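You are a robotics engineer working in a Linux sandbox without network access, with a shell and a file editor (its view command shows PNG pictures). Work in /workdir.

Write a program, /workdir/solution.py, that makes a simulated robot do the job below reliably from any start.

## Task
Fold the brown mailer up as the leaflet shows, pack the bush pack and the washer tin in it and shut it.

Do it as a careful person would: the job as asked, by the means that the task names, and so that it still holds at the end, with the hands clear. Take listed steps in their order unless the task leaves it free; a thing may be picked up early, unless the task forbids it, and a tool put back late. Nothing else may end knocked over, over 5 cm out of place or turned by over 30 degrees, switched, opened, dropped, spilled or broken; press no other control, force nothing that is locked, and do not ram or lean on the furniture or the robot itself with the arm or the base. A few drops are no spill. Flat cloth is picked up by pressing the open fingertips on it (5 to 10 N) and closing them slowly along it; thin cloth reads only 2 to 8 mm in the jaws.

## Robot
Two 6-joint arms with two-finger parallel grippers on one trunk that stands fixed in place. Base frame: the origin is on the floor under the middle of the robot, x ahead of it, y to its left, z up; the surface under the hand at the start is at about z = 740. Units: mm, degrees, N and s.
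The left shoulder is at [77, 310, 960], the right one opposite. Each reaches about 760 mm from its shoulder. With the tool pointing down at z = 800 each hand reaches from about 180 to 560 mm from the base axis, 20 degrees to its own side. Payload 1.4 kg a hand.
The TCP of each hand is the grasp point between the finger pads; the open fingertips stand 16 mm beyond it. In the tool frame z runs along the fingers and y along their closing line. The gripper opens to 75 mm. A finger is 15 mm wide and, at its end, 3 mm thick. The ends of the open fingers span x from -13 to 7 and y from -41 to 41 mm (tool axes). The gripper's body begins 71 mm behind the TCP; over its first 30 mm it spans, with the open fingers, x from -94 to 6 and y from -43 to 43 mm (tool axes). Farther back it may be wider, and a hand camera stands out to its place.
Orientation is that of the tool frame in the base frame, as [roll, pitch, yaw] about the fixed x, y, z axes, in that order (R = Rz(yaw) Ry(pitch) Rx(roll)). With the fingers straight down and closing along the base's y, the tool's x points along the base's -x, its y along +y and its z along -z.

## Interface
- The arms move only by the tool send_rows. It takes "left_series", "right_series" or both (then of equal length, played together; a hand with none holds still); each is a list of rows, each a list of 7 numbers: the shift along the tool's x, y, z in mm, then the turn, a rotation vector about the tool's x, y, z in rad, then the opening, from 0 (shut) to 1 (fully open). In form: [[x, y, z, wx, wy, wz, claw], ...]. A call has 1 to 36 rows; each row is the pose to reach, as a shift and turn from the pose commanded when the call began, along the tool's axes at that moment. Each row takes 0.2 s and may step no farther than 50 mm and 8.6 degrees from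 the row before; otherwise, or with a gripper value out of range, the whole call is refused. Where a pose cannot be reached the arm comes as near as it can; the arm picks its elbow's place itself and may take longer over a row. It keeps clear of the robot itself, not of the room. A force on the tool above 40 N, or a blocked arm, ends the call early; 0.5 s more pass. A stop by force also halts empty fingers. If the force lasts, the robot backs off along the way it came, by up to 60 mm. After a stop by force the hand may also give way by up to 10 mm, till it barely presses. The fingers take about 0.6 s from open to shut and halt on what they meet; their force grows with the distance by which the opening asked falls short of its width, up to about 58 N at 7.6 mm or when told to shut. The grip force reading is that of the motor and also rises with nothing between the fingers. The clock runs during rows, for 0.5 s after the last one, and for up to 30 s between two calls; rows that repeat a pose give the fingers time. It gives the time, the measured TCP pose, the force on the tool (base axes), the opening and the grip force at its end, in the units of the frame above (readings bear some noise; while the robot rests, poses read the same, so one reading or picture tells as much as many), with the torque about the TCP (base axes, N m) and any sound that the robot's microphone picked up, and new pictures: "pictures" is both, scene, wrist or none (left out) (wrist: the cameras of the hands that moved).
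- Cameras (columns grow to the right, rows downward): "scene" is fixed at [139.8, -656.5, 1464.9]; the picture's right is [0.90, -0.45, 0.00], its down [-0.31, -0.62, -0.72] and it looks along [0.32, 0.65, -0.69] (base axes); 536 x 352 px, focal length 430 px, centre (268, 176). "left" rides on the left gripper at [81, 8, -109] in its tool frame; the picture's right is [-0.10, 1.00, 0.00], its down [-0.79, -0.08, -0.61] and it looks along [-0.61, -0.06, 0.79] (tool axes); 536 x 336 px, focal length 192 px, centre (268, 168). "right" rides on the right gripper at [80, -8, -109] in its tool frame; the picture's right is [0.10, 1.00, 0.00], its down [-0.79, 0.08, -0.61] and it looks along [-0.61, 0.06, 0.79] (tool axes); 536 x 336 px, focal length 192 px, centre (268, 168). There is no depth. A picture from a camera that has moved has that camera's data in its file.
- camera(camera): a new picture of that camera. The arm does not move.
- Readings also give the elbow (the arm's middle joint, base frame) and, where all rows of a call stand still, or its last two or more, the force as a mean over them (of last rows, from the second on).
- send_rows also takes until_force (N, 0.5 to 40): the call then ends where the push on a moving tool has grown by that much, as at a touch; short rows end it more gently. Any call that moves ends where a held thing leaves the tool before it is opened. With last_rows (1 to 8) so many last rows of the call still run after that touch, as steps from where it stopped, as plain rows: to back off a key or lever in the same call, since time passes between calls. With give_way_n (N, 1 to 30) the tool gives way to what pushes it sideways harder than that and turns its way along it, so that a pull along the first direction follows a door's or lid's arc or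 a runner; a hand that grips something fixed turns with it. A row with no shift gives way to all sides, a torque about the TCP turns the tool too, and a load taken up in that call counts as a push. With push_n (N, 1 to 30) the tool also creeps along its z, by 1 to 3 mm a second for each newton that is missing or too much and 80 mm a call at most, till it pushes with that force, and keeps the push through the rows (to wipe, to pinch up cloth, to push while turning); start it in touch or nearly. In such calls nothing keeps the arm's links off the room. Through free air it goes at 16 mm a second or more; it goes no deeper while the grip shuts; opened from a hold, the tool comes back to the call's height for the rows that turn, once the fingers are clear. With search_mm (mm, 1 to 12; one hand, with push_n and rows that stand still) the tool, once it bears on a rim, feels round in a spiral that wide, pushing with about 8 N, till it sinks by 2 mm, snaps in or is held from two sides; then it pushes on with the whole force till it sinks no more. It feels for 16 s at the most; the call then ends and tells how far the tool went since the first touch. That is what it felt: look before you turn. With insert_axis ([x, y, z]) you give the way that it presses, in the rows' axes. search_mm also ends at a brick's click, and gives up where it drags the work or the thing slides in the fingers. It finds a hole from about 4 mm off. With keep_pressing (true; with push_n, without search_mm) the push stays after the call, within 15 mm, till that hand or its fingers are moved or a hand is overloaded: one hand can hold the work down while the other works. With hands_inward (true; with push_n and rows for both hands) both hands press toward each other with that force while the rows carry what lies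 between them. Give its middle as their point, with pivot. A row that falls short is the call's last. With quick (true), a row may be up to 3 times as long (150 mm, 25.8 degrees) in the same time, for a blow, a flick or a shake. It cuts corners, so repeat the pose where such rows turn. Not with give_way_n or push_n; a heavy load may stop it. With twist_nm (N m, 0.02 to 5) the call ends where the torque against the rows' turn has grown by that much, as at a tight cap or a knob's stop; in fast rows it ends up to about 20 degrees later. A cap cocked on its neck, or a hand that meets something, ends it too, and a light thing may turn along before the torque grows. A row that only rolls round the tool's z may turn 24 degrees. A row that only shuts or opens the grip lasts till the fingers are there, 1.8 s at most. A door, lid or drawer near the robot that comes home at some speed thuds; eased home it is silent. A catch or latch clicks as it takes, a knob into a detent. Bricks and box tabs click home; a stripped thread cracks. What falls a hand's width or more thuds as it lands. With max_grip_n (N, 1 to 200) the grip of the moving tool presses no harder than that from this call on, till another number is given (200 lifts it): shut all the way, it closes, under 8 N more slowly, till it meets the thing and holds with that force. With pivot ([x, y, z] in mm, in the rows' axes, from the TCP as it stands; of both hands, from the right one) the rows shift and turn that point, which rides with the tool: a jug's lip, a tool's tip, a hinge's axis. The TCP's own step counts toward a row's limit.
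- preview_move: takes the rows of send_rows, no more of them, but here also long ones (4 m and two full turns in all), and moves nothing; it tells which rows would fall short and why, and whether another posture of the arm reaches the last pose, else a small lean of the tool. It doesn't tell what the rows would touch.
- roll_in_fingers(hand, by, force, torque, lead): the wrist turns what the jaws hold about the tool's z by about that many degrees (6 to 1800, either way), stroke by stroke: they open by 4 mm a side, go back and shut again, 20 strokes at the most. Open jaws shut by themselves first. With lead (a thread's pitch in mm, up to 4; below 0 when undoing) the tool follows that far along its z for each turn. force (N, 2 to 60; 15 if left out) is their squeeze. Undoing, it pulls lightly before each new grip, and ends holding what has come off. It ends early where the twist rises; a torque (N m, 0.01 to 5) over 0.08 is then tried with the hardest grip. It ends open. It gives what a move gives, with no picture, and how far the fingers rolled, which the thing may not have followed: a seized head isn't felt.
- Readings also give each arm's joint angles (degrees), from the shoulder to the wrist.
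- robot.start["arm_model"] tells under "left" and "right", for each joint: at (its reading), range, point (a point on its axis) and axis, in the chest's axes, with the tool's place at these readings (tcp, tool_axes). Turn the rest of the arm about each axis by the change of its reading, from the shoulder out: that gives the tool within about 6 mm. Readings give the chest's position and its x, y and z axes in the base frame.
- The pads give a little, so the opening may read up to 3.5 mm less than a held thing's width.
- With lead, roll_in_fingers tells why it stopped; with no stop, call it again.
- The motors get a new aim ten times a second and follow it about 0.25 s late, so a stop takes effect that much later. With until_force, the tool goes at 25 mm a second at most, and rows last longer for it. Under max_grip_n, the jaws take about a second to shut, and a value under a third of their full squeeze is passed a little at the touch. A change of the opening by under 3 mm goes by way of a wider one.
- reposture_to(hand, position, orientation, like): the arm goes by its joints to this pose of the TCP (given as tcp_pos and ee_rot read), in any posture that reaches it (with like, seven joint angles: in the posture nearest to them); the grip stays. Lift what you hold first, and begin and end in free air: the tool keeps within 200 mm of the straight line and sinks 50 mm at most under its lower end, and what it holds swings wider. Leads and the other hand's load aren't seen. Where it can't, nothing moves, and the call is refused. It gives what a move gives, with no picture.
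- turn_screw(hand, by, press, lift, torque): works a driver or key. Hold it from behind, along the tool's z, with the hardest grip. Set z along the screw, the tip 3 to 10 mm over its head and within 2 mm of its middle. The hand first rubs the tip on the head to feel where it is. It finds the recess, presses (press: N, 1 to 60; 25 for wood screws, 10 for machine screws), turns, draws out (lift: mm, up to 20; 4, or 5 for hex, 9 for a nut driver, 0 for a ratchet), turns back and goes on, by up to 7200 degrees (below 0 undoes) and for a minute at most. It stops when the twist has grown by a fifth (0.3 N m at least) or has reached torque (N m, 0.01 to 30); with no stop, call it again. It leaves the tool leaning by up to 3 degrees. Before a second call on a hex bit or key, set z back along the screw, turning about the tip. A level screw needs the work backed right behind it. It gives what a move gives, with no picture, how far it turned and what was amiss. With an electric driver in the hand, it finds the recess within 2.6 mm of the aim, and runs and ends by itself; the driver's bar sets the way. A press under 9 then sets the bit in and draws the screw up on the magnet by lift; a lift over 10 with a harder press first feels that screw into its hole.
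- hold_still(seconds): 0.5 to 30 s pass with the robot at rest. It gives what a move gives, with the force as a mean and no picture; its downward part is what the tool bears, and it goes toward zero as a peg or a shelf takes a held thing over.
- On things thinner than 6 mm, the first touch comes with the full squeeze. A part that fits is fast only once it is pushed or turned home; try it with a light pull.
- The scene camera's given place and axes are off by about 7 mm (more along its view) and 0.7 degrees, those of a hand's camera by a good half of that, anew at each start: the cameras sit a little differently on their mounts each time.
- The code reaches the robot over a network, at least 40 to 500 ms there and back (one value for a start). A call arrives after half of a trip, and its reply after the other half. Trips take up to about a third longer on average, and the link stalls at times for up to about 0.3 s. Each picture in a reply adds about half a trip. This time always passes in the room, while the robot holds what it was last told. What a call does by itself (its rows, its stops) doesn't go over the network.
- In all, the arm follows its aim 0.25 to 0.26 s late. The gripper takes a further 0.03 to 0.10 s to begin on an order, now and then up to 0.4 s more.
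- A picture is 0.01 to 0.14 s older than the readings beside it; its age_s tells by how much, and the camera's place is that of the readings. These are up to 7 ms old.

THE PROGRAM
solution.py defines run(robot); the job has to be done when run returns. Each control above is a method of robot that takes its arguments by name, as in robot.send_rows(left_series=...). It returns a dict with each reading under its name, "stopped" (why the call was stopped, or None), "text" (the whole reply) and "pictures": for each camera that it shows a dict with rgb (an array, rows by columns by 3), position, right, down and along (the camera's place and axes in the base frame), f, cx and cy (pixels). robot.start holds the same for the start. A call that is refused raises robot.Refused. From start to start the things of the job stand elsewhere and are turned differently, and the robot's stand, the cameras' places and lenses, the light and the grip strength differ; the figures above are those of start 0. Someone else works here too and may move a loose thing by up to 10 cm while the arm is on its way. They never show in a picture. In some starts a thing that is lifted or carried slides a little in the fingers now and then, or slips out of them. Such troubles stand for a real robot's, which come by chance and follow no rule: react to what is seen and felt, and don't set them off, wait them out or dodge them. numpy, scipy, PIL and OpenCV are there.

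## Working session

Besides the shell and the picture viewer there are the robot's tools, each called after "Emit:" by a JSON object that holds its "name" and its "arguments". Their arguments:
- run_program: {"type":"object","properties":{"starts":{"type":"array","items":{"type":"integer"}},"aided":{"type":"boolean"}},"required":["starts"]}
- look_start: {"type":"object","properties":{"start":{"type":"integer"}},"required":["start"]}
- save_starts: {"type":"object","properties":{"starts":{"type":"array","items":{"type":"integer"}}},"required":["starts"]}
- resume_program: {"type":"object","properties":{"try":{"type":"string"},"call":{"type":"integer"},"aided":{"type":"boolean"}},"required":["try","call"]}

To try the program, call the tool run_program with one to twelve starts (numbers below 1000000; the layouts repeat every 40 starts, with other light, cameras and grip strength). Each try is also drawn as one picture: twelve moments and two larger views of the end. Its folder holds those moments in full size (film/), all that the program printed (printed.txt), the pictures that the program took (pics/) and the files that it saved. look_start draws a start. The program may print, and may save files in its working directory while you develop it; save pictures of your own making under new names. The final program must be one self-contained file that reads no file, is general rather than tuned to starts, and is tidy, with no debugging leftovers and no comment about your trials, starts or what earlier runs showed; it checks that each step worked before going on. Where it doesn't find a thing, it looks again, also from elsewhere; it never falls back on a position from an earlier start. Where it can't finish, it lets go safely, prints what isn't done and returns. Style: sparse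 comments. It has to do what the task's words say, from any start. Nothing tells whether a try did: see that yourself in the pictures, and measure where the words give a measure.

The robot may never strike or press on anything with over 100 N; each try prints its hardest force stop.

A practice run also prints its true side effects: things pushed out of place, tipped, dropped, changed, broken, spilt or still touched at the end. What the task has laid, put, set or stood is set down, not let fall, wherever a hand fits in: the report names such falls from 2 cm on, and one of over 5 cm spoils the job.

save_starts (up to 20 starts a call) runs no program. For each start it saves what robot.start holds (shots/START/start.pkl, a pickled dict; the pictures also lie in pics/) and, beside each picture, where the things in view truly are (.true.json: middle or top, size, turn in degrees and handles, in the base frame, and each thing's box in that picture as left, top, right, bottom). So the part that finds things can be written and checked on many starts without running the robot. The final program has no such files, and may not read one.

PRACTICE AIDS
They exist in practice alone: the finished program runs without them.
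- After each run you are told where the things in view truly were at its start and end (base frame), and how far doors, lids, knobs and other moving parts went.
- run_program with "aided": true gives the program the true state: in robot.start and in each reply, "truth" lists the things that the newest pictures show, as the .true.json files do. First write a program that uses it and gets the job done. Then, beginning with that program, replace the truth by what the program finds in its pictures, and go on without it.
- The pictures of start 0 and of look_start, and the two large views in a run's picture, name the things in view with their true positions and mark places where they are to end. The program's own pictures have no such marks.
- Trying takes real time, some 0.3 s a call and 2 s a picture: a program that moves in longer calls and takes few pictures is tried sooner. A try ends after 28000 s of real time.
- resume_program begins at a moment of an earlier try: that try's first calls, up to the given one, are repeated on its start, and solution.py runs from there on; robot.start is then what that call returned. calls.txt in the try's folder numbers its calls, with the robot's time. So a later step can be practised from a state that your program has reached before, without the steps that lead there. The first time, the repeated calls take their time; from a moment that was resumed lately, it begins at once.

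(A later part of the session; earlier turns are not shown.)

```bash
cd /workdir && cat src/vision.py src/items.py src/push.py
```

```text
TABLE = 740.0
FOLDS = list(PANELS)[1:]
# The two fingers' outlines as the left camera sees them, from their inner faces.
FINGER_RIMS = (
    vec((-43.5, -24, -61.7), (5.6, -24.4, -61.5), (7.6, -22.5, -55), (7.4, -5.6, -14.4), (7.1, -1.1, 11),
        (16.6, -1.1, 18.8), (15.4, -0.8, 23.3), (-9.7, 0.6, 12.8), (-48.6, -1.1, -35.3)),
    vec((5.8, -33.9, -70.8), (4.9, -34.9, -64.6), (6.9, -31.9, -64.2), (5.3, -10.9, -63.1), (-30.1, 0.9, -14.5),
        (-6, 0.4, 15.4), (2.6, 0.6, 16.4), (7.2, 2.2, 11), (7.4, 7, -14.6), (7.6, 21.4, -49.4), (4.4, 24.5, -51.9),
        (3.4, 25.1, -69), (-51, 26.3, -68)))


def solve(residual, x, centre, sigma, scale, rounds=2):
    """Robust least squares; sigma is each value's spread about centre, and 0 holds it fixed."""
    free, x = np.flatnonzero(sigma), np.array(x, float)
    for _ in range(rounds):
        r = residual(x)
        J = np.array([(residual(x + 0.01 * e) - r) / 0.01 for e in np.eye(len(x))[free]]).T
        step, pull = np.zeros(len(free)), 1 / sigma[free] ** 2
        for _ in range(6):
            weighted = J.T / (scale ** 2 + (r + J @ step) ** 2) / 4
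            step = np.linalg.solve(weighted @ J + np.diag(pull), pull * (centre - x)[free] - weighted @ r)
        x[free] += step
    return x


def dotted(corners, step):
    """Points along a polyline and its direction at each."""
    points, ways = [], []
    for a, b in zip(corners, corners[1:]):
        n = max(1, int(np.linalg.norm(b - a) / step))
        points += [a + (b - a) * (k + 0.5) / n for k in range(n)]
        ways += [unit(b - a)] * n
    return np.array(points), np.array(ways)


def block(xs, ys, zs):
    return vec(*[(x, y, z) for x in xs for y in ys for z in zs])


def gripper_solids(gap):
    finger = np.vstack([block((-88, 7), (0, 26), (-71, -55)), block((-8, 7), (0, 3), (16,))]) + Y * gap / 2
    return [finger, finger * (1, -1, 1), block((-94, 7), (-48, 48), (-93, -62)), block((-74, 0), (-36, 36), (-200, -93))]


CAMERA_SOLID = block((0, 106), (-16, 16), (-140, -95))


def sample(image, uv):
    uv = uv.astype(np.float32)
    return cv2.remap(image, uv[..., 0], uv[..., 1], cv2.INTER_LINEAR, borderValue=(np.nan,) * 3)


def falling_edges(image, uv, normal, reach, span=1.5):
    """Where the image falls most steeply along each normal, and by how much."""
    along, k = np.arange(-reach - span - 0.5, reach + span + 0.6, 0.5), int(4 * span)
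    profile = sample(image, uv[:, None] + normal[:, None] * along[:, None])
    fall, along = np.nan_to_num(profile[:, :-k] - profile[:, k:]), along[:-k] + span
    best = 1 + (fall * (1 - 0.3 * (along / reach) ** 2))[:, 1:-1].argmax(1)
    a, b, c = (fall[np.arange(len(uv)), best + i] for i in (-1, 0, 1))
    shift = along[best] + 0.5 * np.clip(0.5 * (c - a) / np.maximum(2 * b - a - c, 1e-6), -1, 1)
    return uv + normal * shift[:, None], b * (a > 0) * (c > 0)


OUTLINES = [vec(*[(x, y, 0) for x, y in panel[3]]) for panel in PANELS.values()]
RIMS = [dotted(np.vstack([outline, outline[:1]]), 5) for outline in OUTLINES]
RIM, RIM_WAY = (np.vstack(part) for part in zip(*RIMS))
RIM_PANEL = np.concatenate([[i] * len(points) for i, (points, _) in enumerate(RIMS)])


def pose_of(state):
    """The mailer's state is x, y, turn, lift, two tilts and then its folds."""
    return frame(rot(Z, state[2]) @ expm(np.radians([*state[4:6], 0])), (*state[:2], TABLE + state[3]))


def frames_of(state):
    return np.array(list(panel_frames(pose_of(state), dict(zip(FOLDS, state[6:]))).values()))


def on_panels(frames, panel, points):
    return np.einsum('nij,nj->ni', frames[panel, :3, :3], points) + frames[panel, :3, 3]


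def rim_of(state):
    return on_panels(frames_of(state), RIM_PANEL, RIM)


class View:
    """A picture of a hand's camera with the readings that go with it."""

    def __init__(self, arms, hand):
        picture = arms.picture(hand)
        self.hand, self.joints, self.gap = hand, arms.joints(hand), arms.opening(hand)
        self.f, self.centre = picture['f'], vec(picture['cx'], picture['cy']) - 0.5
        self.rgb = np.asarray(picture['rgb'], np.float32)
        if hand.mount is None:
            R = Rotation.from_matrix(np.transpose([picture[k] for k in ('right', 'down', 'along')])).as_matrix()
            hand.mount = inv(arms.reading(hand)) @ frame(R, picture['position'])
        other = arms.other(hand)
        T, _, points = chain(other.name, arms.joints(other) + other.trim[:6])
        cube = block(*[(-50, 50)] * 3)
        solids = [apply(T, s) for s in gripper_solids(arms.opening(other)) + [CAMERA_SOLID]]
        solids += [np.vstack([a + cube, b + cube]) for a, b in zip(points[2:4], points[3:5])]
        solids += [apply(hand.true_tool(self.joints, hand.trim), s) for s in gripper_solids(self.gap)]
        eye, hidden = self.eye(), np.zeros(self.rgb.shape[:2], np.uint8)
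        for solid in solids:
            cv2.fillConvexPoly(hidden, cv2.convexHull(self.project(eye, solid).astype(np.int32)), 1)
        self.light = np.log(cv2.GaussianBlur(self.rgb, (0, 0), 0.7) + 8)
        self.light[cv2.dilate(hidden, np.ones((11, 11))) > 0] = np.nan
        self.tint = self.light[..., 0] - self.light[..., 2]

    def brown(self):
        return np.nan_to_num(np.clip((self.tint - self.hand.table_tint - 0.27) / 0.12, -1, 1))

    def eye(self, trim=None):
        trim = self.hand.trim if trim is None else trim
        return inv(self.hand.true_tool(self.joints, trim) @ frame(p=trim[23:26]) @ self.hand.mount)

    def project(self, eye, points):
        p = apply(eye, points)
        return p[..., :2] / np.maximum(p[..., 2:], 5) * self.f + self.centre

    def normals(self, eye, points, ways):
        uv = self.project(eye, points)
        along = self.project(eye, points + ways) - uv
        return uv, along[:, ::-1] * (1, -1) / (np.linalg.norm(along, axis=1, keepdims=True) + 1e-9)

    def unrolled(self, image, points):
        return sample(image, self.project(self.eye(), points))

    def silhouette(self, eye, frames):
        mask = np.zeros(self.tint.shape, np.uint8)
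        for T, outline in zip(frames, OUTLINES):
            cv2.fillPoly(mask, [(16 * self.project(eye @ T, outline + Z * THICK / 2)).astype(np.int32)], 1, shift=4)
        return mask

    def card_edges(self, eye, frames, reach):
        """Points of the model's outline, each with the edge that the picture shows there."""
        points = on_panels(frames, RIM_PANEL, RIM)
        uv, normal = self.normals(eye, points, on_panels(frames, RIM_PANEL, RIM + RIM_WAY) - points)

        def outward(shift):
            return ((self.project(eye, on_panels(frames, RIM_PANEL, RIM + shift)) - uv) * normal).sum(1, keepdims=True)

        normal *= np.sign(outward(np.cross(RIM_WAY, Z)))
        rim = RIM + THICK * Z * (outward(Z) > 0)
        uv = self.project(eye, on_panels(frames, RIM_PANEL, rim))
        mask = self.silhouette(eye, frames).astype(np.float32)
        outer = sample(mask, uv[:, None] + normal[:, None] * vec(2, 3.5, 5)[:, None]).sum(1) < 0.3
        outer &= (apply(eye, points)[:, 2] > 40) & np.isfinite(sample(self.tint, uv[None])[0])
        found, fall = falling_edges(self.tint, uv, normal, reach)
        use = outer & (fall > 0.13)
        return RIM_PANEL[use], rim[use], found[use], normal[use], outer.sum()


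def fit_mount(views):
    """Places the camera on its gripper by the outline of the open fingers."""
    view, hand = views[0], views[0].hand
    dark = -np.sqrt(np.mean([v.rgb.max(2) for v in views], 0))
    rims = [dotted((rim + side * Y * view.gap / 2) * (1, -hand.s, 1), 3) for side, rim in zip((-1, 1), FINGER_RIMS)]
    points, ways = (np.vstack(part) for part in zip(*rims))

    def eye(x):
        return inv(hand.mount @ frame(expm(np.radians(x[:3])), x[3:]))

    x = np.zeros(6)
    for reach in (22, 14, 8, 4, 3):
        uv, normal = view.normals(eye(x), points, -hand.s * ways)
        found, fall = falling_edges(dark, uv, normal, reach, 1)
        x = solve(lambda x: ((view.project(eye(x), points) - found) * normal).sum(1)[fall > 0.8],
                  x, 0, vec(0.25, 0.25, 0.25, 3, 3, 5), reach / 8)
    hand.mount = inv(eye(x))


def grid(xs, ys, z=0.0):
    x, y = np.meshgrid(xs, ys, indexing='ij')
    return np.stack([x, y, np.full(x.shape, TABLE + z)], -1)


def learn_table_tint(views):
    middle = grid(np.arange(330, 560, 5), np.arange(-350, 350, 5))
    tints = np.concatenate([view.unrolled(view.tint, middle).ravel() for view in views])
    views[0].hand.table_tint = float(np.median(tints[tints < np.nanpercentile(tints, 10) + 0.15]))


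def best_match(evidence, points, stamp, turns):
    """Score, place and turn at which stamp(turn) fits the evidence best."""
    best = (-np.inf,)
    for turn in turns:
        weights = stamp(turn).astype(np.float32)
        score = cv2.filter2D(evidence, -1, weights / abs(weights).sum(), borderType=cv2.BORDER_CONSTANT)
        best = max(best, (score.max(), *points.reshape(-1, 3)[score.argmax(), :2], turn))
    return best


def find_blank(views):
    def stamp(turn):
        mask = np.zeros((111, 111), np.uint8)
        for outline in OUTLINES:
            cv2.fillPoly(mask, [np.round(outline @ rot(Z, turn).T / 6 + 55)[:, 1::-1].astype(np.int32)], 1)
        return 2.0 * mask - cv2.dilate(mask, np.ones((13, 13)))

    points = grid(np.arange(60, 850, 6), np.arange(-700, 700, 6))
    evidence = sum(np.nan_to_num(view.unrolled(view.brown(), points)) for view in views)
    return np.r_[best_match(np.tanh(evidence / 3), points, stamp, range(-270, 90, 4))[1:], np.zeros(3 + len(FOLDS))]


def fit_mailer(views, state, spread, trim_spread, reaches):
    """Fits the model's outline to the views; gives its state, both hands' trims and the share that fits."""
    hands, n = list(dict.fromkeys(view.hand for view in views)), len(state)
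    x, centre = np.concatenate([state] + [hand.trim for hand in hands]), np.r_[state, np.tile(USUAL_TRIM, len(hands))]

    def trim(x, hand):
        return x[n:].reshape(len(hands), -1)[hands.index(hand)]

    def residual(x):
        frames, parts = frames_of(x[:n]), []
        for view, (panel, rim, found, normal, _) in zip(views, edges):
            t = trim(x, view.hand)
            parts.append(((view.project(view.eye(t), on_panels(frames, panel, rim)) - found) * normal).sum(1) + t[26])
        return np.concatenate(parts)

    for reach in reaches:
        edges = [view.card_edges(view.eye(trim(x, view.hand)), frames_of(x[:n]), reach) for view in views]
        x = solve(residual, x, centre, np.concatenate([spread] + [trim_spread] * len(hands)), reach / 6, 1)
    share = (abs(residual(x)) < 1.5).sum() / max(sum(edge[4] for edge in edges), 40)
    return x[:n], {hand: trim(x, hand) for hand in hands}, share


def track(views, state, changed):
    """Follows the mailer from its last state; gives the new one and the share of its outline that fits."""
    seen = [(view, view.eye(), view.brown()) for view in views]
    spread = np.r_[10, 10, 4, 0.1, 0.1, 0.1, np.where(abs(state[6:]) > 8, 4, 1.5)]
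    spread[changed] = 10

    def agreement(state):
        frames = frames_of(state)
        return sum(brown[view.silhouette(eye, frames) > 0].sum() for view, eye, brown in seen)

    def refined(state):
        state = state.copy()
        for i in changed:
            state[i] = max(range(0, 126, 5), key=lambda deg: agreement(
                np.r_[state[:i], deg, state[i + 1:]]) - 3 * abs(deg - state[i]))
        return fit_mailer(views, state, spread, 0 * TRIM_SPREAD, (12, 8, 5, 3, 3))[::2]

    def placed(turn):
        frames = frames_of(np.r_[state[:2], turn, state[3:]])
        shifts = grid(*[np.arange(-132, 133, 8)] * 2, -TABLE).reshape(-1, 1, 3)
        points = on_panels(frames, RIM_PANEL[::4], (RIM + 4 * np.cross(Z, RIM_WAY))[::4]) + shifts
        score = sum(np.nansum(view.unrolled(brown, points), 1) for view, _, brown in seen)
        return score.max(), *(state[:2] + shifts[score.argmax(), 0, :2]), turn

    result = refined(state)
    if result[1] < 0.65:
        place = max(map(placed, state[2] + np.arange(-45, 46, 5)))[1:]
        result = max(result, refined(np.r_[place, state[3:]]), key=lambda result: result[1])
    return result


def oblong(x, y0, y1):
    return vec((-x, y0), (x, y0), (x, y1), (-x, y1))


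def disc(r):
    return r * vec(*[way_of(deg) for deg in range(0, 360, 15)])


# Name: (height, the colour that gives it away, its side and then the patches on its top as outline and colour).
ITEMS = {
    'washer tin': (18, vec(-1.3, 2, -0.7), [(disc(26), (25, 60, 30)), (disc(26), (60, 125, 65)), (disc(23), (205,) * 3)]),
    'bush pack': (20, vec(-1, 0, 1), [
        (oblong(37, -25, 25), (105,) * 3), (oblong(37, -25, 25), (235,) * 3), (oblong(36, 10, 24), (70, 100, 165)),
        (oblong(31, 14, 19), (135, 160, 205)), (oblong(22, -19, -9), (160,) * 3), (oblong(28, -1, 3), (200,) * 3)]),
}


def features(light):
    light = np.where(np.isnan(light), np.nanmedian(light, (0, 1)), light)
    return cv2.GaussianBlur((light - 0.6 * light.mean(2, keepdims=True)).astype(np.float32), (0, 0), 0.8)


def match_item(view, name, near):
    """Compares the view around a place with drawings of the item; gives the score, x, y and turn."""
    height, _, patches = ITEMS[name]
    points = grid(*(c + np.arange(-80, 81, 2) for c in near), height)
    seen, ray = features(view.unrolled(view.light, points)), inv(view.eye())[:3, 3] - (*near, TABLE)

    def match(turn):
        drawing = np.full((101, 101, 3), (132, 137, 146), np.uint8)
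        for k, (outline, colour) in enumerate(patches):
            corners = outline @ rot(Z, turn)[:2, :2].T
            corners = np.vstack([corners, corners + (k == 0) * height * ray[:2] / ray[2]])
            hull = cv2.convexHull((16 * corners[:, ::-1] + 800).astype(np.int32))
            cv2.fillConvexPoly(drawing, hull, colour, shift=4)
        score = cv2.matchTemplate(seen, features(np.log(cv2.pyrDown(drawing) + 8.0)), cv2.TM_CCOEFF_NORMED)
        return score.max(), *points[25:-25, 25:-25].reshape(-1, 3)[score.argmax(), :2], turn

    if name == 'washer tin':
        return match(0)
    turn = max(map(match, range(0, 360, 15)))[3]
    return max(map(match, turn + np.arange(-7.5, 8, 1.5)))


def find_item(views, name):
    points, matches = grid(np.arange(100, 820, 4), np.arange(-680, 680, 4), 15), [(0, 0, 0, 0)]
    for view in views:
        colour = view.unrolled(view.light, points) @ ITEMS[name][1]
        ray = inv(view.eye())[:3, 3] - points
        colour[ray[..., 2] < (ray ** 2).sum(2) / 1500] = np.nan
        if np.isnan(colour).all():
            continue
        colour = cv2.GaussianBlur(np.nan_to_num(colour - np.nanmedian(colour)), (0, 0), 3)
        peaks = (colour == ndimage.maximum_filter(colour, 15)) & (colour > 0.04)
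        matches += [match_item(view, name, near[:2]) for near in points[peaks][np.argsort(-colour[peaks])[:6]]]
    return vec(*max(matches)[1:]) if max(matches)[0] > 0.68 else None


def footprint(pose):
    return np.vstack([apply(pose, RIM * scale) for scale in (1, 0.8)])[:, :2]


# Where a fingertip may push the right half of the flat blank: x, y and the way in.
PUSH_POINTS = ((0, -109, 90), (30, -118, 90), (60, -118, 90), (90, -117, 90), (134, -78, 180), (134, -55, 135),
               (165, -51, 90), (198, -49, 90), (224, -26, 180), (223, 0, 180), (224, 26, 180), (198, 49, 270),
               (165, 51, 270), (134, 55, 225), (134, 78, 180), (118, 147, 145), (108, 206, 251), (77, 217, 215),
               (72, 245, 180), (0, 282, 270), (34, 282, 270))
GYRATION, RUN_UP = 133.0, 22.0


def blank_strokes(points, centroid):
    """Each push's fingertip place and way, and the blank's turn and shift along it, as complex numbers."""
    half = [(x + 1j * y, np.exp(1j * np.radians(deg + skew))) for x, y, deg in points for skew in (-11, 0, 11)]
    point, way = np.transpose(half + [(-p.conjugate(), -w.conjugate()) for p, w in half])[..., None]
    bend = ((point - centroid).conj() * way).imag / GYRATION ** 2 + 1e-7
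    pivot = centroid + 1j * way / bend
    turn = np.exp(1j * np.sign(bend) * vec(0, 8, 15, 23, 32, 44, 58, 75, 95, 120, 150, 185, 220) / abs(point - pivot))
    return point - 6 * way, way, turn, pivot * (1 - turn)


class Table:
    """Where there is room on the table."""

    def __init__(self, views, pose, places):
        points = grid(np.arange(200, 850, 4), np.arange(-720, 480, 4))
        slopes = [np.ma.median(np.ma.masked_invalid([np.gradient(view.unrolled(view.light[..., 0], points), axis=axis)
                                                     for view in views]), 0).filled(0) for axis in (0, 1)]
        things = [disc(r) + place[:2] for place in places if place is not None for r in (0, 20, 40, 58)]
        slopes = slopes * (KDTree(np.vstack([footprint(pose)] + things)).query(points[..., :2])[0] > 16)
        rough = ndimage.uniform_filter(np.hypot(*slopes), 3) > 0.03
        patches = ndimage.label(4 * ndimage.distance_transform_edt(~rough) > 50)[0]
        self.bare = points[patches == 1 + np.bincount(patches.ravel())[1:].argmax()][:, :2]

        def stamp(turn):
            end = np.round(40 * way_of(turn)).astype(int)
            return cv2.line(np.zeros((83, 83)), 41 - end, 41 + end, 1, 2)

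        def line(slope, turns):
            return best_match(np.clip(slope, 0, 0.06), points, stamp, turns)

        xs, ys = points[..., 0], points[..., 1]
        _, x, y, turn = line(slopes[0] * (xs > 500) * (abs(ys) < 200), range(-16, 17, 2))
        self.far = x - (y + 60 * np.sign(turn)) * np.tan(np.radians(turn))
        score, x, _, _ = line(abs(slopes[0]) * (xs < self.far - 400) * (abs(ys) < 330), (-2, 0, 2))
        self.near = x if score > 0.015 else self.far - 420
        score, _, y, _ = line(abs(slopes[1]) * (ys < -320) * (xs > self.near), (88, 90, 92))
        self.right = y if score > 0.012 else min(-340, np.vstack([footprint(pose)] + things)[:, 1].min())
        self.bare = self.bare[(self.bare[:, 0] > self.near + 50) & (self.bare[:, 1] > self.right + 50)]
        self.left = np.min(ys[rough & (ys > 320) & (xs > self.near + 30) & (xs < self.far - 90)], initial=480)


def beyond(value, low, high):
    return np.maximum(0, np.maximum(low - value, value - high))


def plan_push(state, goal_x, table, items):
    """Looks a few pushes ahead; gives the fingertip's path for the first one."""
    rim = rim_of(np.r_[0, 0, 0, -TABLE, state[4:]])
    plan_view = cv2.convexHull((rim[:, :2] - rim[:, 2:] * (0, 0.5)).astype(np.float32))
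    corners = cv2.approxPolyDP(plan_view, 3, True)[:, 0] @ (1, 1j)
    middle = 1j * (54.5 + rim[:, 1].mean() - RIM[:, 1].mean())
    points = [point for point in PUSH_POINTS if point[1] < 53 or rim[:, 2].max() < 20]
    tip, way, stroke_turn, stroke_shift = blank_strokes(points, middle)
    tips = np.hstack([tip - RUN_UP * way, (stroke_turn * tip + stroke_shift)[:, 1:]])
    card = np.ones((400, 400), np.uint8)
    for outline in OUTLINES:
        cv2.fillPoly(card, [(outline[:, :2] / 2 + 200).astype(np.int32)], 0)
    from_card = 2 * ndimage.distance_transform_edt(card)

    def crowding(turn, shift):
        hull, centroid = turn[..., None] * corners + shift[..., None], turn * middle + shift
        cost = beyond(hull.real, 70, table.far - 6).max(-1) + beyond(hull.imag, -900, table.left - 35).max(-1)
        cost += beyond(centroid.real, table.near + 60, 900) + beyond(centroid.imag, table.right + 70, 900)
        for item in items:
            cell = (item - shift) / turn / 2
            cost += beyond(from_card[tuple(np.clip([cell.imag, cell.real], -200, 199).astype(int) + 200)], 42, 900)
        return cost

    def feasible(path):
        fine = beyond(path.real, max(238, table.near + 18), table.far - 40) == 0
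        fine &= beyond(path.imag, table.right + 18, table.left - 70) == 0
        for item in items:
            fine &= abs(path - item) > 62
        return np.any([np.logical_and.accumulate(fine & (abs(path - 60 - side * 300j) < 575), -1) for side in (1, -1)], 0)

    turn, shift = np.exp([1j * np.radians(state[2])]), np.array([complex(*state[:2])])
    paths = turn * tips + shift
    spent, first, plans = np.zeros(1), None, []
    for _ in range(5):
        turn, shift = turn[:, None, None], shift[:, None, None]
        fine = feasible(turn * tips + shift)
        turn, shift = turn * stroke_turn, turn * stroke_shift + shift
        cramped = np.maximum.accumulate(crowding(turn, shift), -1)
        spent = spent[:, None, None] + 5 + 2 * (cramped - cramped[..., :1]) + 1e4 * ~fine + abs(tips - tip) / 50
        cost = spent + abs(shift + turn * middle - goal_x - abs(middle)) + 200 * abs(np.angle(turn * 1j))
        cost[..., 0] = np.inf
        order = np.argsort(cost, None)[:6000]
        cells = np.c_[shift.real.flat[order], shift.imag.flat[order], 200 * np.angle(turn.flat[order])] // 14
        keep = order[np.sort(np.unique(cells, axis=0, return_index=True)[1])[:150]]
        first = keep if first is None else first[keep // tips.size]
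        turn, shift, spent = turn.flat[keep], shift.flat[keep], spent.flat[keep]
        plans.append((cost.min(), first[0]))
    cost, (stroke, end) = min(plans)[0], divmod(min(plans)[1], tips.shape[1])
    if cost > 1e4:
        raise Setback('no edge of the blank is within reach')
    return np.c_[paths[stroke].real, paths[stroke].imag][:end + 1]
```

```bash
cd /workdir && cat des.py && cat t3.py && cat ed.py crop.py lg.py q.py
```

```text
# design aid: clearances of a hand pose against the card, the table, the trunk and the other hand
from geo import *
arc.__globals__["THICK"]=2.8
from scipy.spatial import cKDTree, ConvexHull
import itertools
exec(open('src/card.py').read()); exec(open('src/arms.py').read())

np.set_printoptions(precision=1,suppress=True,linewidth=200)
NAMES='tip+ fin+ rack+ tip- fin- rack- plate motor stalk cam upper elbow fore j4 j5 bracket hub'.split()
def surf(P,d):
    H=ConvexHull(P,qhull_options='QJ'); o=[]
    for a,b,c in P[H.simplices]:
        n=1+int(max(np.linalg.norm(a-b),np.linalg.norm(a-c),np.linalg.norm(b-c))/d*1.5)
        o+=[a+(b-a)*i/n+(c-a)*j/n for i in range(n+1) for j in range(n+1-i)]
    o=np.array(o); return np.vstack([P,o[np.unique((o/d).round(),axis=0,return_index=True)[1]]])
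SF=[surf(f,d) for f,d in zip(FINGER,(3,6,10))]; SH=[surf(p,12) for p in HAND]; SA=[(k,surf(p,16)) for k,p in ARM]
def cloud(h,q,op):
    L=links(h,q); T=L[5]@frame(DOWN,TCP_AT)
    return [apply(T,(f+[0,op/2,0])*[1,s,1]) for s in (1,-1) for f in SF]+[apply(T,p) for p in SH]+[apply(L[k],p) for k,p in SA]
LAB=np.concatenate([[i]*len(c) for i,c in enumerate(cloud('left',JOINT_ZERO,0))])
def fill(o,d=3):
    o=np.array(o,'f4'); P=[a+(b-a)*t for a,b in zip(o,np.roll(o,-1,0)) for t in np.linspace(0,1,2+int(np.linalg.norm(b-a)/2))]
    P+=[(x,y) for x in np.arange(o[:,0].min(),o[:,0].max(),d) for y in np.arange(o[:,1].min(),o[:,1].max(),d) if cv2.pointPolygonTest(o,(float(x),float(y)),False)>0]
    return np.c_[P,np.full(len(P),1.4)]
PP={n:fill(v[3]) for n,v in PANELS.items()}
def short(n): return {'base':'base','front wall':'F','back wall':'B','lid':'Lid','tuck flap':'Tk'}.get(n) or n[0]+{'outer wall':'O','wall top':'T','inner wall':'I','front ear':'fe','back ear':'be','lid wing':'W'}[n.split(' ',1)[1]]
POSE=frame(rot(Z,-90),(375,-10,740))
def A(**k): return {n:k.get(short(n),k.get(short(n)[1:],0) if n[:4] in('left','righ') else 0) for n in PANELS}
def card(an,skip=(),pose=None):
    F=panel_frames(POSE if pose is None else pose,an); ns=[n for n in PANELS if short(n) not in skip]
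    return cKDTree(np.vstack([apply(F[n],PP[n]) for n in ns])),np.concatenate([[short(n)]*len(PP[n]) for n in ns])
def arm(h,**p):
    H=Hand(h,POSE); p=dict(REST,out=0)|p; q,m=joints_for(h,H.tool(p)); return np.vstack(cloud(h,q,p['gap'])),q,m
def other(h,**p): return cKDTree(arm(h,**p)[0]),np.array([h[0].upper()+NAMES[i] for i in LAB])
TIP=np.isin(LAB,(0,3)); FIN=np.isin(LAB,(1,4)); BODY=~TIP&~FIN
def check(h,p,obs):
    P,q,m=arm(h,**p); d=P[:,2]-740; w=np.full(len(P),'table',object)
    t=np.linalg.norm(np.maximum(0,np.maximum(PLATE.min(0)-P,P-PLATE.max(0))),axis=1)+100*(LAB==10); w[t<d]='trunk'; d=np.minimum(d,t)
    for T,l in obs:
        e,i=T.query(P,distance_upper_bound=60); k=e<d; w[k]=l[i[k]]; d=np.minimum(d,e)
    o=[]
    for M in (TIP,FIN,BODY):
        i=np.flatnonzero(M)[d[M].argmin()]; o.append((int(round(d[i])),NAMES[LAB[i]]+'/'+w[i]))
    return int(m),o,q.round()
def best(h,path,outs=range(-30,71,10),fronts=range(-30,61,10),spins=range(-90,121,30),n=5,fw=2.5):
    res=[]
    for o,f,s in itertools.product(outs,fronts,spins):
        sc=(99,)
        for p,obs in path:
            p=dict(out=o,front=f,spin=s)|p
            if joints_for(h,Hand(h,POSE).tool(dict(REST)|p))[1]<2: sc=(-1,); break
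            m,c,q=check(h,p,obs); sc=min(sc,(min(m*4,c[1][0]*fw,c[2][0]),m,c[1:]))
            if sc[0]<4: break
        res.append((sc,(o,f,s)))
    for r in sorted(res,reverse=True)[:n]: print(r[1],r[0])
def score(h,p,obs,fw=2.5):
    if joints_for(h,Hand(h,POSE).tool(REST|p))[1]<1: return -1
    m,c,q=check(h,p,obs); return min(m*4,c[1][0]*fw,c[2][0])
def plan(h,path,outs=range(30,81,7),fronts=range(-14,64,7),spins=range(-120,136,15),fw=2.5,cap=25,jump=1):
    G=list(itertools.product(outs,fronts,spins)); sh=(len(outs),len(fronts),len(spins))
    S=[np.array([score(h,dict(out=o,front=f,spin=s)|p,obs,fw) for o,f,s in G]).reshape(sh) for p,obs in path]
    print('best each',[(int(s.max()),G[s.argmax()]) for s in S])
    M=np.min(S,0); print('const',M.max(),G[M.argmax()])
    V=[S[0]]
    for s in S[1:]: V.append(np.minimum(s,ndimage.maximum_filter(V[-1],2*jump+1,mode='nearest')))
    i=np.unravel_index((V[-1]+.01*S[-1]).argmax(),sh); o=[i]
    for v,s in zip(V[-2::-1],S[-2::-1]):
        k=np.zeros(sh); k[i]=1; k=ndimage.maximum_filter(k,2*jump+1)+k*.001; i=np.unravel_index(((v+.01*s+5)*k).argmax(),sh); o.append(i)
    for (p,obs),i in zip(path,o[::-1]):
        l=dict(out=outs[i[0]],front=fronts[i[1]],spin=spins[i[2]]); print(list(l.values()),*check(h,l|p,obs))
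    return S
from sim import *
j=Sim(int(sys.argv[1])); j.said=[]; j.d.on=False; j.lay_out(); print(j.state[:3],j.bench[0,3])
j.go('study()')
j.go('pinch_lift(R,95,43.7,48,16)','base rO rbe B')
j.go('raise_back(R,L)','base B Lid Tk rW',B=12)
j.go('push_back_wall(R)','B',B=45); j.state[0]=j.bench[0,3]
j.go('pinch_lift(R,60,-46.5,40,10)','base F',B=50)
j.go('crease_back(R,L,143)','B Lid Tk rW lI',F=14)
j.go('crease_front(R,L,143)','F lI',B=84)
j.go('fold_ears(R,L)','F rbe rfe',F=88)
j.go('square_back(L,R,100)','F B Lid Tk',be=84,fe=96,B=72)
j.go('roll_side(R,L)','F rO rT rI rfe rbe',B=84)
j.go('stow(R,"washer tin")','',O=90,T=80,I=100,be=90,fe=90)
j.go('holds(R,"washer tin")')
j.go('stow(L,"bush pack")')
j.go('fold_wing(R,L)','rW Lid')
j.go('fold_tuck(R,L,76)','F Tk',W=92)
j.go('shut(R,L)','Lid Tk rW lW',Tk=48)
import re
def put(f,code):
    """replace (or append) methods/functions by name"""
    s=open(f).read()
    ind=re.match(r'\n*( *)',code).group(1)
    for m in re.finditer(rf'^{ind}def (\w+)\(.*?(?=^{ind}def |\Z)',code,re.S|re.M):
        new=m.group(0).rstrip()+'\n'
        o=re.search(rf'^{ind}def {m.group(1)}\([^\n]*\n(?:(?:{ind} +[^\n]*)?\n)*',s,re.M)
        if o: s=s[:o.start()]+new+s[o.start()+len(o.group(0).rstrip())+1:]
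        else: s=s.rstrip()+'\n\n'+('' if ind else '\n')+new
    open(f,'w').write(s)
def sub(f,*a):
    s=open(f).read()
    for x,y in zip(a[::2],a[1::2]):
        assert x in s,x
        s=s.replace(x,y)
    open(f,'w').write(s)
def drop(f,*names):
    s=open(f).read()
    for n in names: s=re.sub(rf'^( *)def {n}\([^\n]*\n(?:(?:\1 +[^\n]*)?\n)*','',s,flags=re.M)
    open(f,'w').write(s.rstrip()+'\n')
# python3 crop.py cols run:n ...  scene crops around the box
from lg import *
c,*ns=sys.argv[1:]; ims=[]; lab=[]
for n in ns:
    if ':' in n: r,n=n.split(':'); L={l['n']:l for l in load(r)}
    p=L[int(n)]['pictures']['scene']; d=np.array([390,0,840])-p['position']; u,v=[int(c0+p['f']*(d@p[k])/(d@p['along'])) for c0,k in((p['cx'],'right'),(p['cy'],'down'))]
    im=np.pad(rgb(p),((100,100),(100,100),(0,0)))[v+20:v+180,u+10:u+190]; ims.append(cv2.resize(im,None,fx=2.2,fy=2.2,interpolation=cv2.INTER_CUBIC)); lab.append(n)
mont(ims,int(c),labels=lab)
import glob,pickle,sys,numpy as np,cv2
from mont import mont
def rundir(r=None):
    if r is None: return sorted(glob.glob('runs/*/'))[-1]
    a,_,b=str(r).partition('s'); return glob.glob('runs/%03d_start%s/'%(int(a),b or '*'))[0]
def load(r=None):
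    R=rundir(r); L=pickle.load(open(R+'log.pkl','rb'))
    for c in ('left','right','scene'):
        fs=sorted(glob.glob(R+f'pics/*_{c}.png'),key=lambda f:int(f.split('/')[-1].split('_')[0])); ps=[l['pictures'][c] for l in L if c in l['pictures']]
        for f,p in zip(fs[::-1],ps[::-1]): p['file']=f
    return L
def rgb(p): return cv2.imread(p['file'])[...,::-1].copy()
if __name__=='__main__':
    c,s,*ns=sys.argv[1:]; L=None; ims=[]; lab=[]
    for n in ns:
        if ':' in n or L is None:
            r,_,n=n.rpartition(':'); L={l['n']:l for l in load(r or None)}
        cam=n.lstrip('0123456789')
        for k,p in L[int(n.rstrip('lrs'))]['pictures'].items():
            if not cam or k[0] in cam: ims.append(cv2.resize(rgb(p)[:336],None,fx=float(s),fy=float(s),interpolation=cv2.INTER_AREA)); lab.append(n)
    mont(ims,int(c),labels=lab)
# python3 q.py run n n ...: readings of calls
from lg import *
L={l['n']:l for l in load(sys.argv[1])}
for n in sys.argv[2:]:
    l=L[int(n)]; a=l['args']
    print(n,l['call'],{k:(len(v),np.round(v[-1],2).tolist()) if 'series' in k else v for k,v in a.items() if k not in('like','pictures','orientation','position')},l.get('stopped') or '')
    for h in ('left','right'):
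        if h+'_series' in a or a.get('hand')==h: print('   ',h,*[l[h+k] for k in ('_tcp_pos','_joint angles','_wrist_force','_opening')])
    x=[t for t in l['text'].split('\n') if t and not t.startswith(('left_','right_','chest','time','taken','stop')) and 'joints allow' not in t]
    if x: print('   ',x)
```

```bash
cd /workdir && cat geo.py sim.py && ls runs | tail -8 && diff <(sed -n '/def fold_ear/,/def roll_side/p' src_aided_ok/fold.py) /dev/null | head -120; ls src_aided_ok
```

```text
import sys; sys.path.insert(0,'src')
from kin import *
def box(x,y,z): return vec(*[(a,b,c) for a in x for b in y for c in z])
def cyl(a,b,r,n=12):
    a,b=vec(*a),vec(*b); d=unit(b-a); u=unit(np.cross(d,[.3,.5,.81])); v=np.cross(d,u)
    ring=np.array([r*(np.cos(t)*u+np.sin(t)*v) for t in np.arange(n)*2*np.pi/n])
    return np.vstack([a+ring,b+ring])
def links(h,q):
    s=SIDE[h]; T=frame(p=(0,300*s,0)); o=[]
    for p,a,d in zip(JOINT_AT,(-s*Z,Y,Y,Y,s*X,s*Z),q-JOINT_ZERO):
        T=T@about(p,a,d); o.append(T)
    return o
FINGER=[vec((-6,0,16),(6.5,0,16),(-6,2.6,16),(6.5,2.6,16),(7.4,0,-14),(7.4,6.5,-14),(-31,0,-14),(-31,6.5,-14)),
        vec((7.4,0,-14),(7.4,6.5,-14),(-31,0,-14),(-31,6.5,-14),(7.4,2,-62),(7.4,24,-54),(7.4,24,-62),(-62,2,-48),(-62,20,-48),(-88,2,-62),(-88,24,-62)),
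        box((-88,7),(-32,25),(-71,-62))]
HAND=[box((-94,6),(-45,45),(-93,-71)),cyl((-44,0,-93),(-44,0,-197),30),cyl((-20,0,-135),(75,0,-118),7,6),cyl((78,0,-106),(92,0,-125),18,6)]
ARM=[(1,cyl((80,0,960),(80,0,1224),34)),(2,cyl((80,-45,1224),(80,45,1224),40)),(2,cyl((110,0,1284),(325,0,1284),30)),(2,cyl((325,-35,1284),(325,35,1284),33)),
     (3,cyl((365,0,1210),(425,0,1210),33)),(3,np.vstack([box((330,365),(-35,35),(1270,1300)),box((365,395),(-33,33),(1215,1245))])),(4,cyl((345,0,1210),(365,0,1210),26))]
def hulls(h,q,op):
    L=links(h,q); T=L[5]@frame(DOWN,TCP_AT)
    o=[apply(T,(f+[0,op/2,0])*[1,s,1]) for s in (1,-1) for f in FINGER]+[apply(T,p) for p in HAND]
    return o+[apply(L[k],p) for k,p in ARM]
PLATE=box((-60,150),(-430,430),(845,893))
if __name__=='__main__':
    from cal import *
    ims=[]
    for s in (0,12,25,23):
        d=pickle.load(open(f'shots/{s}/start.pkl','rb')); p=d['pictures']['scene']; C=inv(camT(p))
        im=cv2.resize((255*(p['rgb']/255)**.6).astype('u1'),None,fx=1.5,fy=1.5,interpolation=cv2.INTER_CUBIC)
        for h in HANDS:
            for P in hulls(h,np.delete(d[h+'_joint angles'],2),75)+[PLATE]:
                cv2.polylines(im,[cv2.convexHull((proj(p,C,P)*1.5).astype('i4'))],True,(255,0,0))
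        ims.append(im)
    mont(ims,2)
# kinematic rehearsal with true places: clearances against card, leaflet, fixture, trunk, other arm
import sys,des,pickle
from des import *
from dry import Dry,rpy
from lay import layout
ns={}; exec(compile(''.join(open(f'src/{m}.py').read() for m in 'kin card arms vision items push watch move fold'.split()),'x','exec'),ns); ns['STIFFNESS'][:]=1e9; ns['USUAL_TRIM'][:]=0
FOLDS=ns['FOLDS']
def boxd(P,B): return np.linalg.norm(np.maximum(0,np.maximum(B.min(0)-P,P-B.max(0))),axis=1)
class Chk(Dry):
    on=True; skip=()
    def test(s,Q):
        if not s.on: return
        j=s.j; key=(j.state.tobytes(),s.skip)
        if getattr(s,'ck',0)!=key: s.ck=key; s.card=card(dict(zip(FOLDS,j.state[6:])),s.skip,j.pose)
        for h in Q:
            o=[k for k in HANDS if k!=h][0]; qo=Q.get(o,joints_for(o,s.T[o])[0])
            P=np.vstack(cloud(h,Q[h],s.g[h]*75)); d=P[:,2]-740; w=np.full(len(P),'table',object)
            for t,n in [(boxd(P,PLATE)-8+100*(LAB==10),'trunk'),(boxd(apply(inv(frame(rot(Y,-63),(j.leaflet_x,0,740))),P),box((0,297),(-260,260),(-100,0))),'leaflet')]+[(boxd(P,B),'fixture') for B in s.fix]:
                w[t<d]=n; d=np.minimum(d,t)
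            key=(o,qo.tobytes(),s.g[o])
            if getattr(s,'key',0)!=key: s.key=key; s.tree=(cKDTree(np.vstack(cloud(o,qo,s.g[o]*75))),np.array(['@'+n for n in NAMES])[LAB])
            for T,l in [s.card,s.tree]:
                e,i=T.query(P,distance_upper_bound=20); k=e<d; w[k]=l[i[k]]; d=np.minimum(d,e)
            for n,M in (('fin',FIN),('body',BODY)):
                i=np.flatnonzero(M)[d[M].argmin()]; s.w[h[0]+n]=min(s.w.get(h[0]+n,(99,)),(int(round(d[i])),NAMES[LAB[i]]+'/'+w[i],s.i))
            m=min((Q[h]-JOINT_LO).min(),(JOINT_HI-Q[h]).min(),(Q[h][2]-24)/2); s.w[h[0]+'joint']=min(s.w.get(h[0]+'joint',(99,)),(int(m),str(Q[h].round().astype(int).tolist()).replace(' ',''),s.i))
    def tell(s,name,n):
        x=[f'{k[0]}:{v[1]} {v[0]}@{v[2]}' for k,v in s.w.items() if v[0]<dict(fin=4,body=12,joint=4)[k[1:]]]
        f=sys._getframe()
        while f.f_code.co_name in ('tell','send_rows','reposture_to','play','jump','look','locate','views','linger','approach','park','rest','bear_down'): f=f.f_back
        if x: print('  ',f.f_code.co_name,f.f_lineno-f.f_code.co_firstlineno,name,n,' | '.join(x))
        return s.rep()
    def rep(s): return dict(super().rep(),**{h+'_opening':s.g[h]*75 or (50 if 'take' in (sys._getframe(5).f_code.co_name,) else 2.5) for h in HANDS} if len(__import__('traceback').extract_stack())>5 else {})
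    def reposture_to(s,hand,position,orientation,like=None):
        a=joints_for(hand,s.T[hand])[0]; s.T[hand]=frame(rpy(orientation),position); b=joints_for(hand,s.T[hand])[0]; s.w={}
        for s.i in range(1,9): s.test({hand:a+(b-a)*s.i/8})
        return s.tell('jump',8)
    def send_rows(s,**k):
        rows={h:k[h+'_series'] for h in HANDS if h+'_series' in k}; T0=dict(s.T); s.w={}
        for s.i in range(len(next(iter(rows.values())))):
            for h in rows: r=rows[h][s.i]; s.T[h]=T0[h]@frame(expm(r[3:6]),r[:3]); s.g[h]=r[6]
            s.test({h:joints_for(h,s.T[h])[0] for h in rows})
        return s.tell('rows',s.i+1)
class Sim(ns['Job']):
    def __init__(s,n):
        s.d=d=Chk(n); d.j=s; super().__init__(d); T=layout(n); P=lambda n:vec(*T[n][0]['centre'][:2],T[n][0]['yaw'])
        s.state=np.r_[P('brown mailer'),np.zeros(19)]; s.true={n:P(n) for n in ns['ITEMS']}; s.places=dict(s.true)
        fx,fy=P('nipple holder')[:2] if 'nipple holder' in T else (np.clip(round((max(s.state[0]+85,ns['footprint'](s.pose)[:,0].max()-150)-40)/50)*50+40,390,590),max(380,s.true['bush pack'][1]+110))
        s.leaflet_x=fx+165; bare=ns['grid'](np.arange(fx-274+50,850,8),np.arange(-380,fy-75,8)).reshape(-1,3)[:,:2]; s.table=__import__('types').SimpleNamespace(bare=bare[(bare[:,0]<fx+130)|(abs(bare[:,1])>280)],near=fx-274,far=fx+165,right=-640,left=fy-38)
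        d.fix=[box((fx-135,fx+75),(fy-38,900),(700,762)),box((fx-65,fx+65),(fy-16,900),(700,790)),box((fx-80,fx+80),(fy+45,900),(700,850))]
        s.choose_bench()
        for h in sorted(s.hands,key=lambda h:-abs(s.arms.reading(h)[1,3])): s.arms.jump(h)
    def look(s,*h,**k): s.play()
    def views(s,*h): s.play(); return []
    def calibrate(s,*a): pass
    def locate(s,n,*h): s.play(); s.places[n]=s.true[n]; return s.true[n]
    def grasp(s,h,n):
        a,l=super().grasp(h,n); sk=round((np.degrees(np.arctan2(a[1,0],a[0,0]))-s.true[n][2])%180-90)*('pack' in n)
        if sk or l!=dict(front=27,out=0): print(n[:4],sk,*l.values(),end='; ')
        return a,l
    def take(s,h,n):
        super().take(h,n)
        if s.aim is not None: s.true[n]=vec(*s.aim,0)
    aim=None
    def set_aside(s,h,n,spot): s.aim=spot; s.said+=[n[:4],spot.astype(int).tolist()]; super().set_aside(h,n,spot); s.aim=None
    def push_blank(s,x): super().push_blank(x); s.state[:3]=x,0,-90
    def go(s,step,skip='',on=True,**k):
        s.K=getattr(s,'K',{})|k; an=A(**s.K); s.state[6:]=[an[n] for n in FOLDS]; s.d.skip=tuple(skip.split()); s.d.on=on
        if on: print(step)
        eval('j.'+step,dict(ns,j=s,L=s.left,R=s.right)); s.play()
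if __name__=='__main__':
    for n in map(int,sys.argv[1:]):
        j=Sim(n); j.said=[]
        try:
            j.lay_out()
            for name,h in zip(ns['ITEMS'],(j.right,j.left)):
                if name[:4] not in j.said: j.take(h,name); j.park(h.to(z=110))
        except Exception as e: print(repr(e))
        print('^',n,end=' ')
048_start28
049_start1
049_start28
050_start28
051_start28
052_start28
053_start28
054_start28
1,20d0
<     def fold_ear(self, hand, way, top=170):
<         def behind(deg, aside, **more):
<             along, inward = arc(37, deg, aside)
<             lean = dict(z=24, out=50, front=0, spin=90) if way < 0 else dict(
<                 z=32, out=np.interp(deg, (20, 140), (50, 31)), front=np.interp(deg, (120, 165), (21, 26)), spin=128)
<             return dict(x=84.8 + along, y=way * (55.4 - inward), gap=0, **lean) | more
< 
<         self.approach(hand, **behind(0, 24, x=220, z=110))
<         hand.to(x=175, z=45).to(**behind(0, 24))
<         self.peek(hand)
<         for deg in sweep(0, top, 14):
<             hand.to(**behind(deg, 5))
<         self.peek(hand, tag='top')
<         self.arms.wait(8)
<         for deg in sweep(top, 85, 20):
<             hand.to(**behind(deg, 6))
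<         hand.to(x=170, z=80, y=0)
<         self.peek(hand)
< 
<     def roll_side(self, hand, other, grip=24):
aided.py
arms.py
card.py
dev.py
fold.py
kin.py
```

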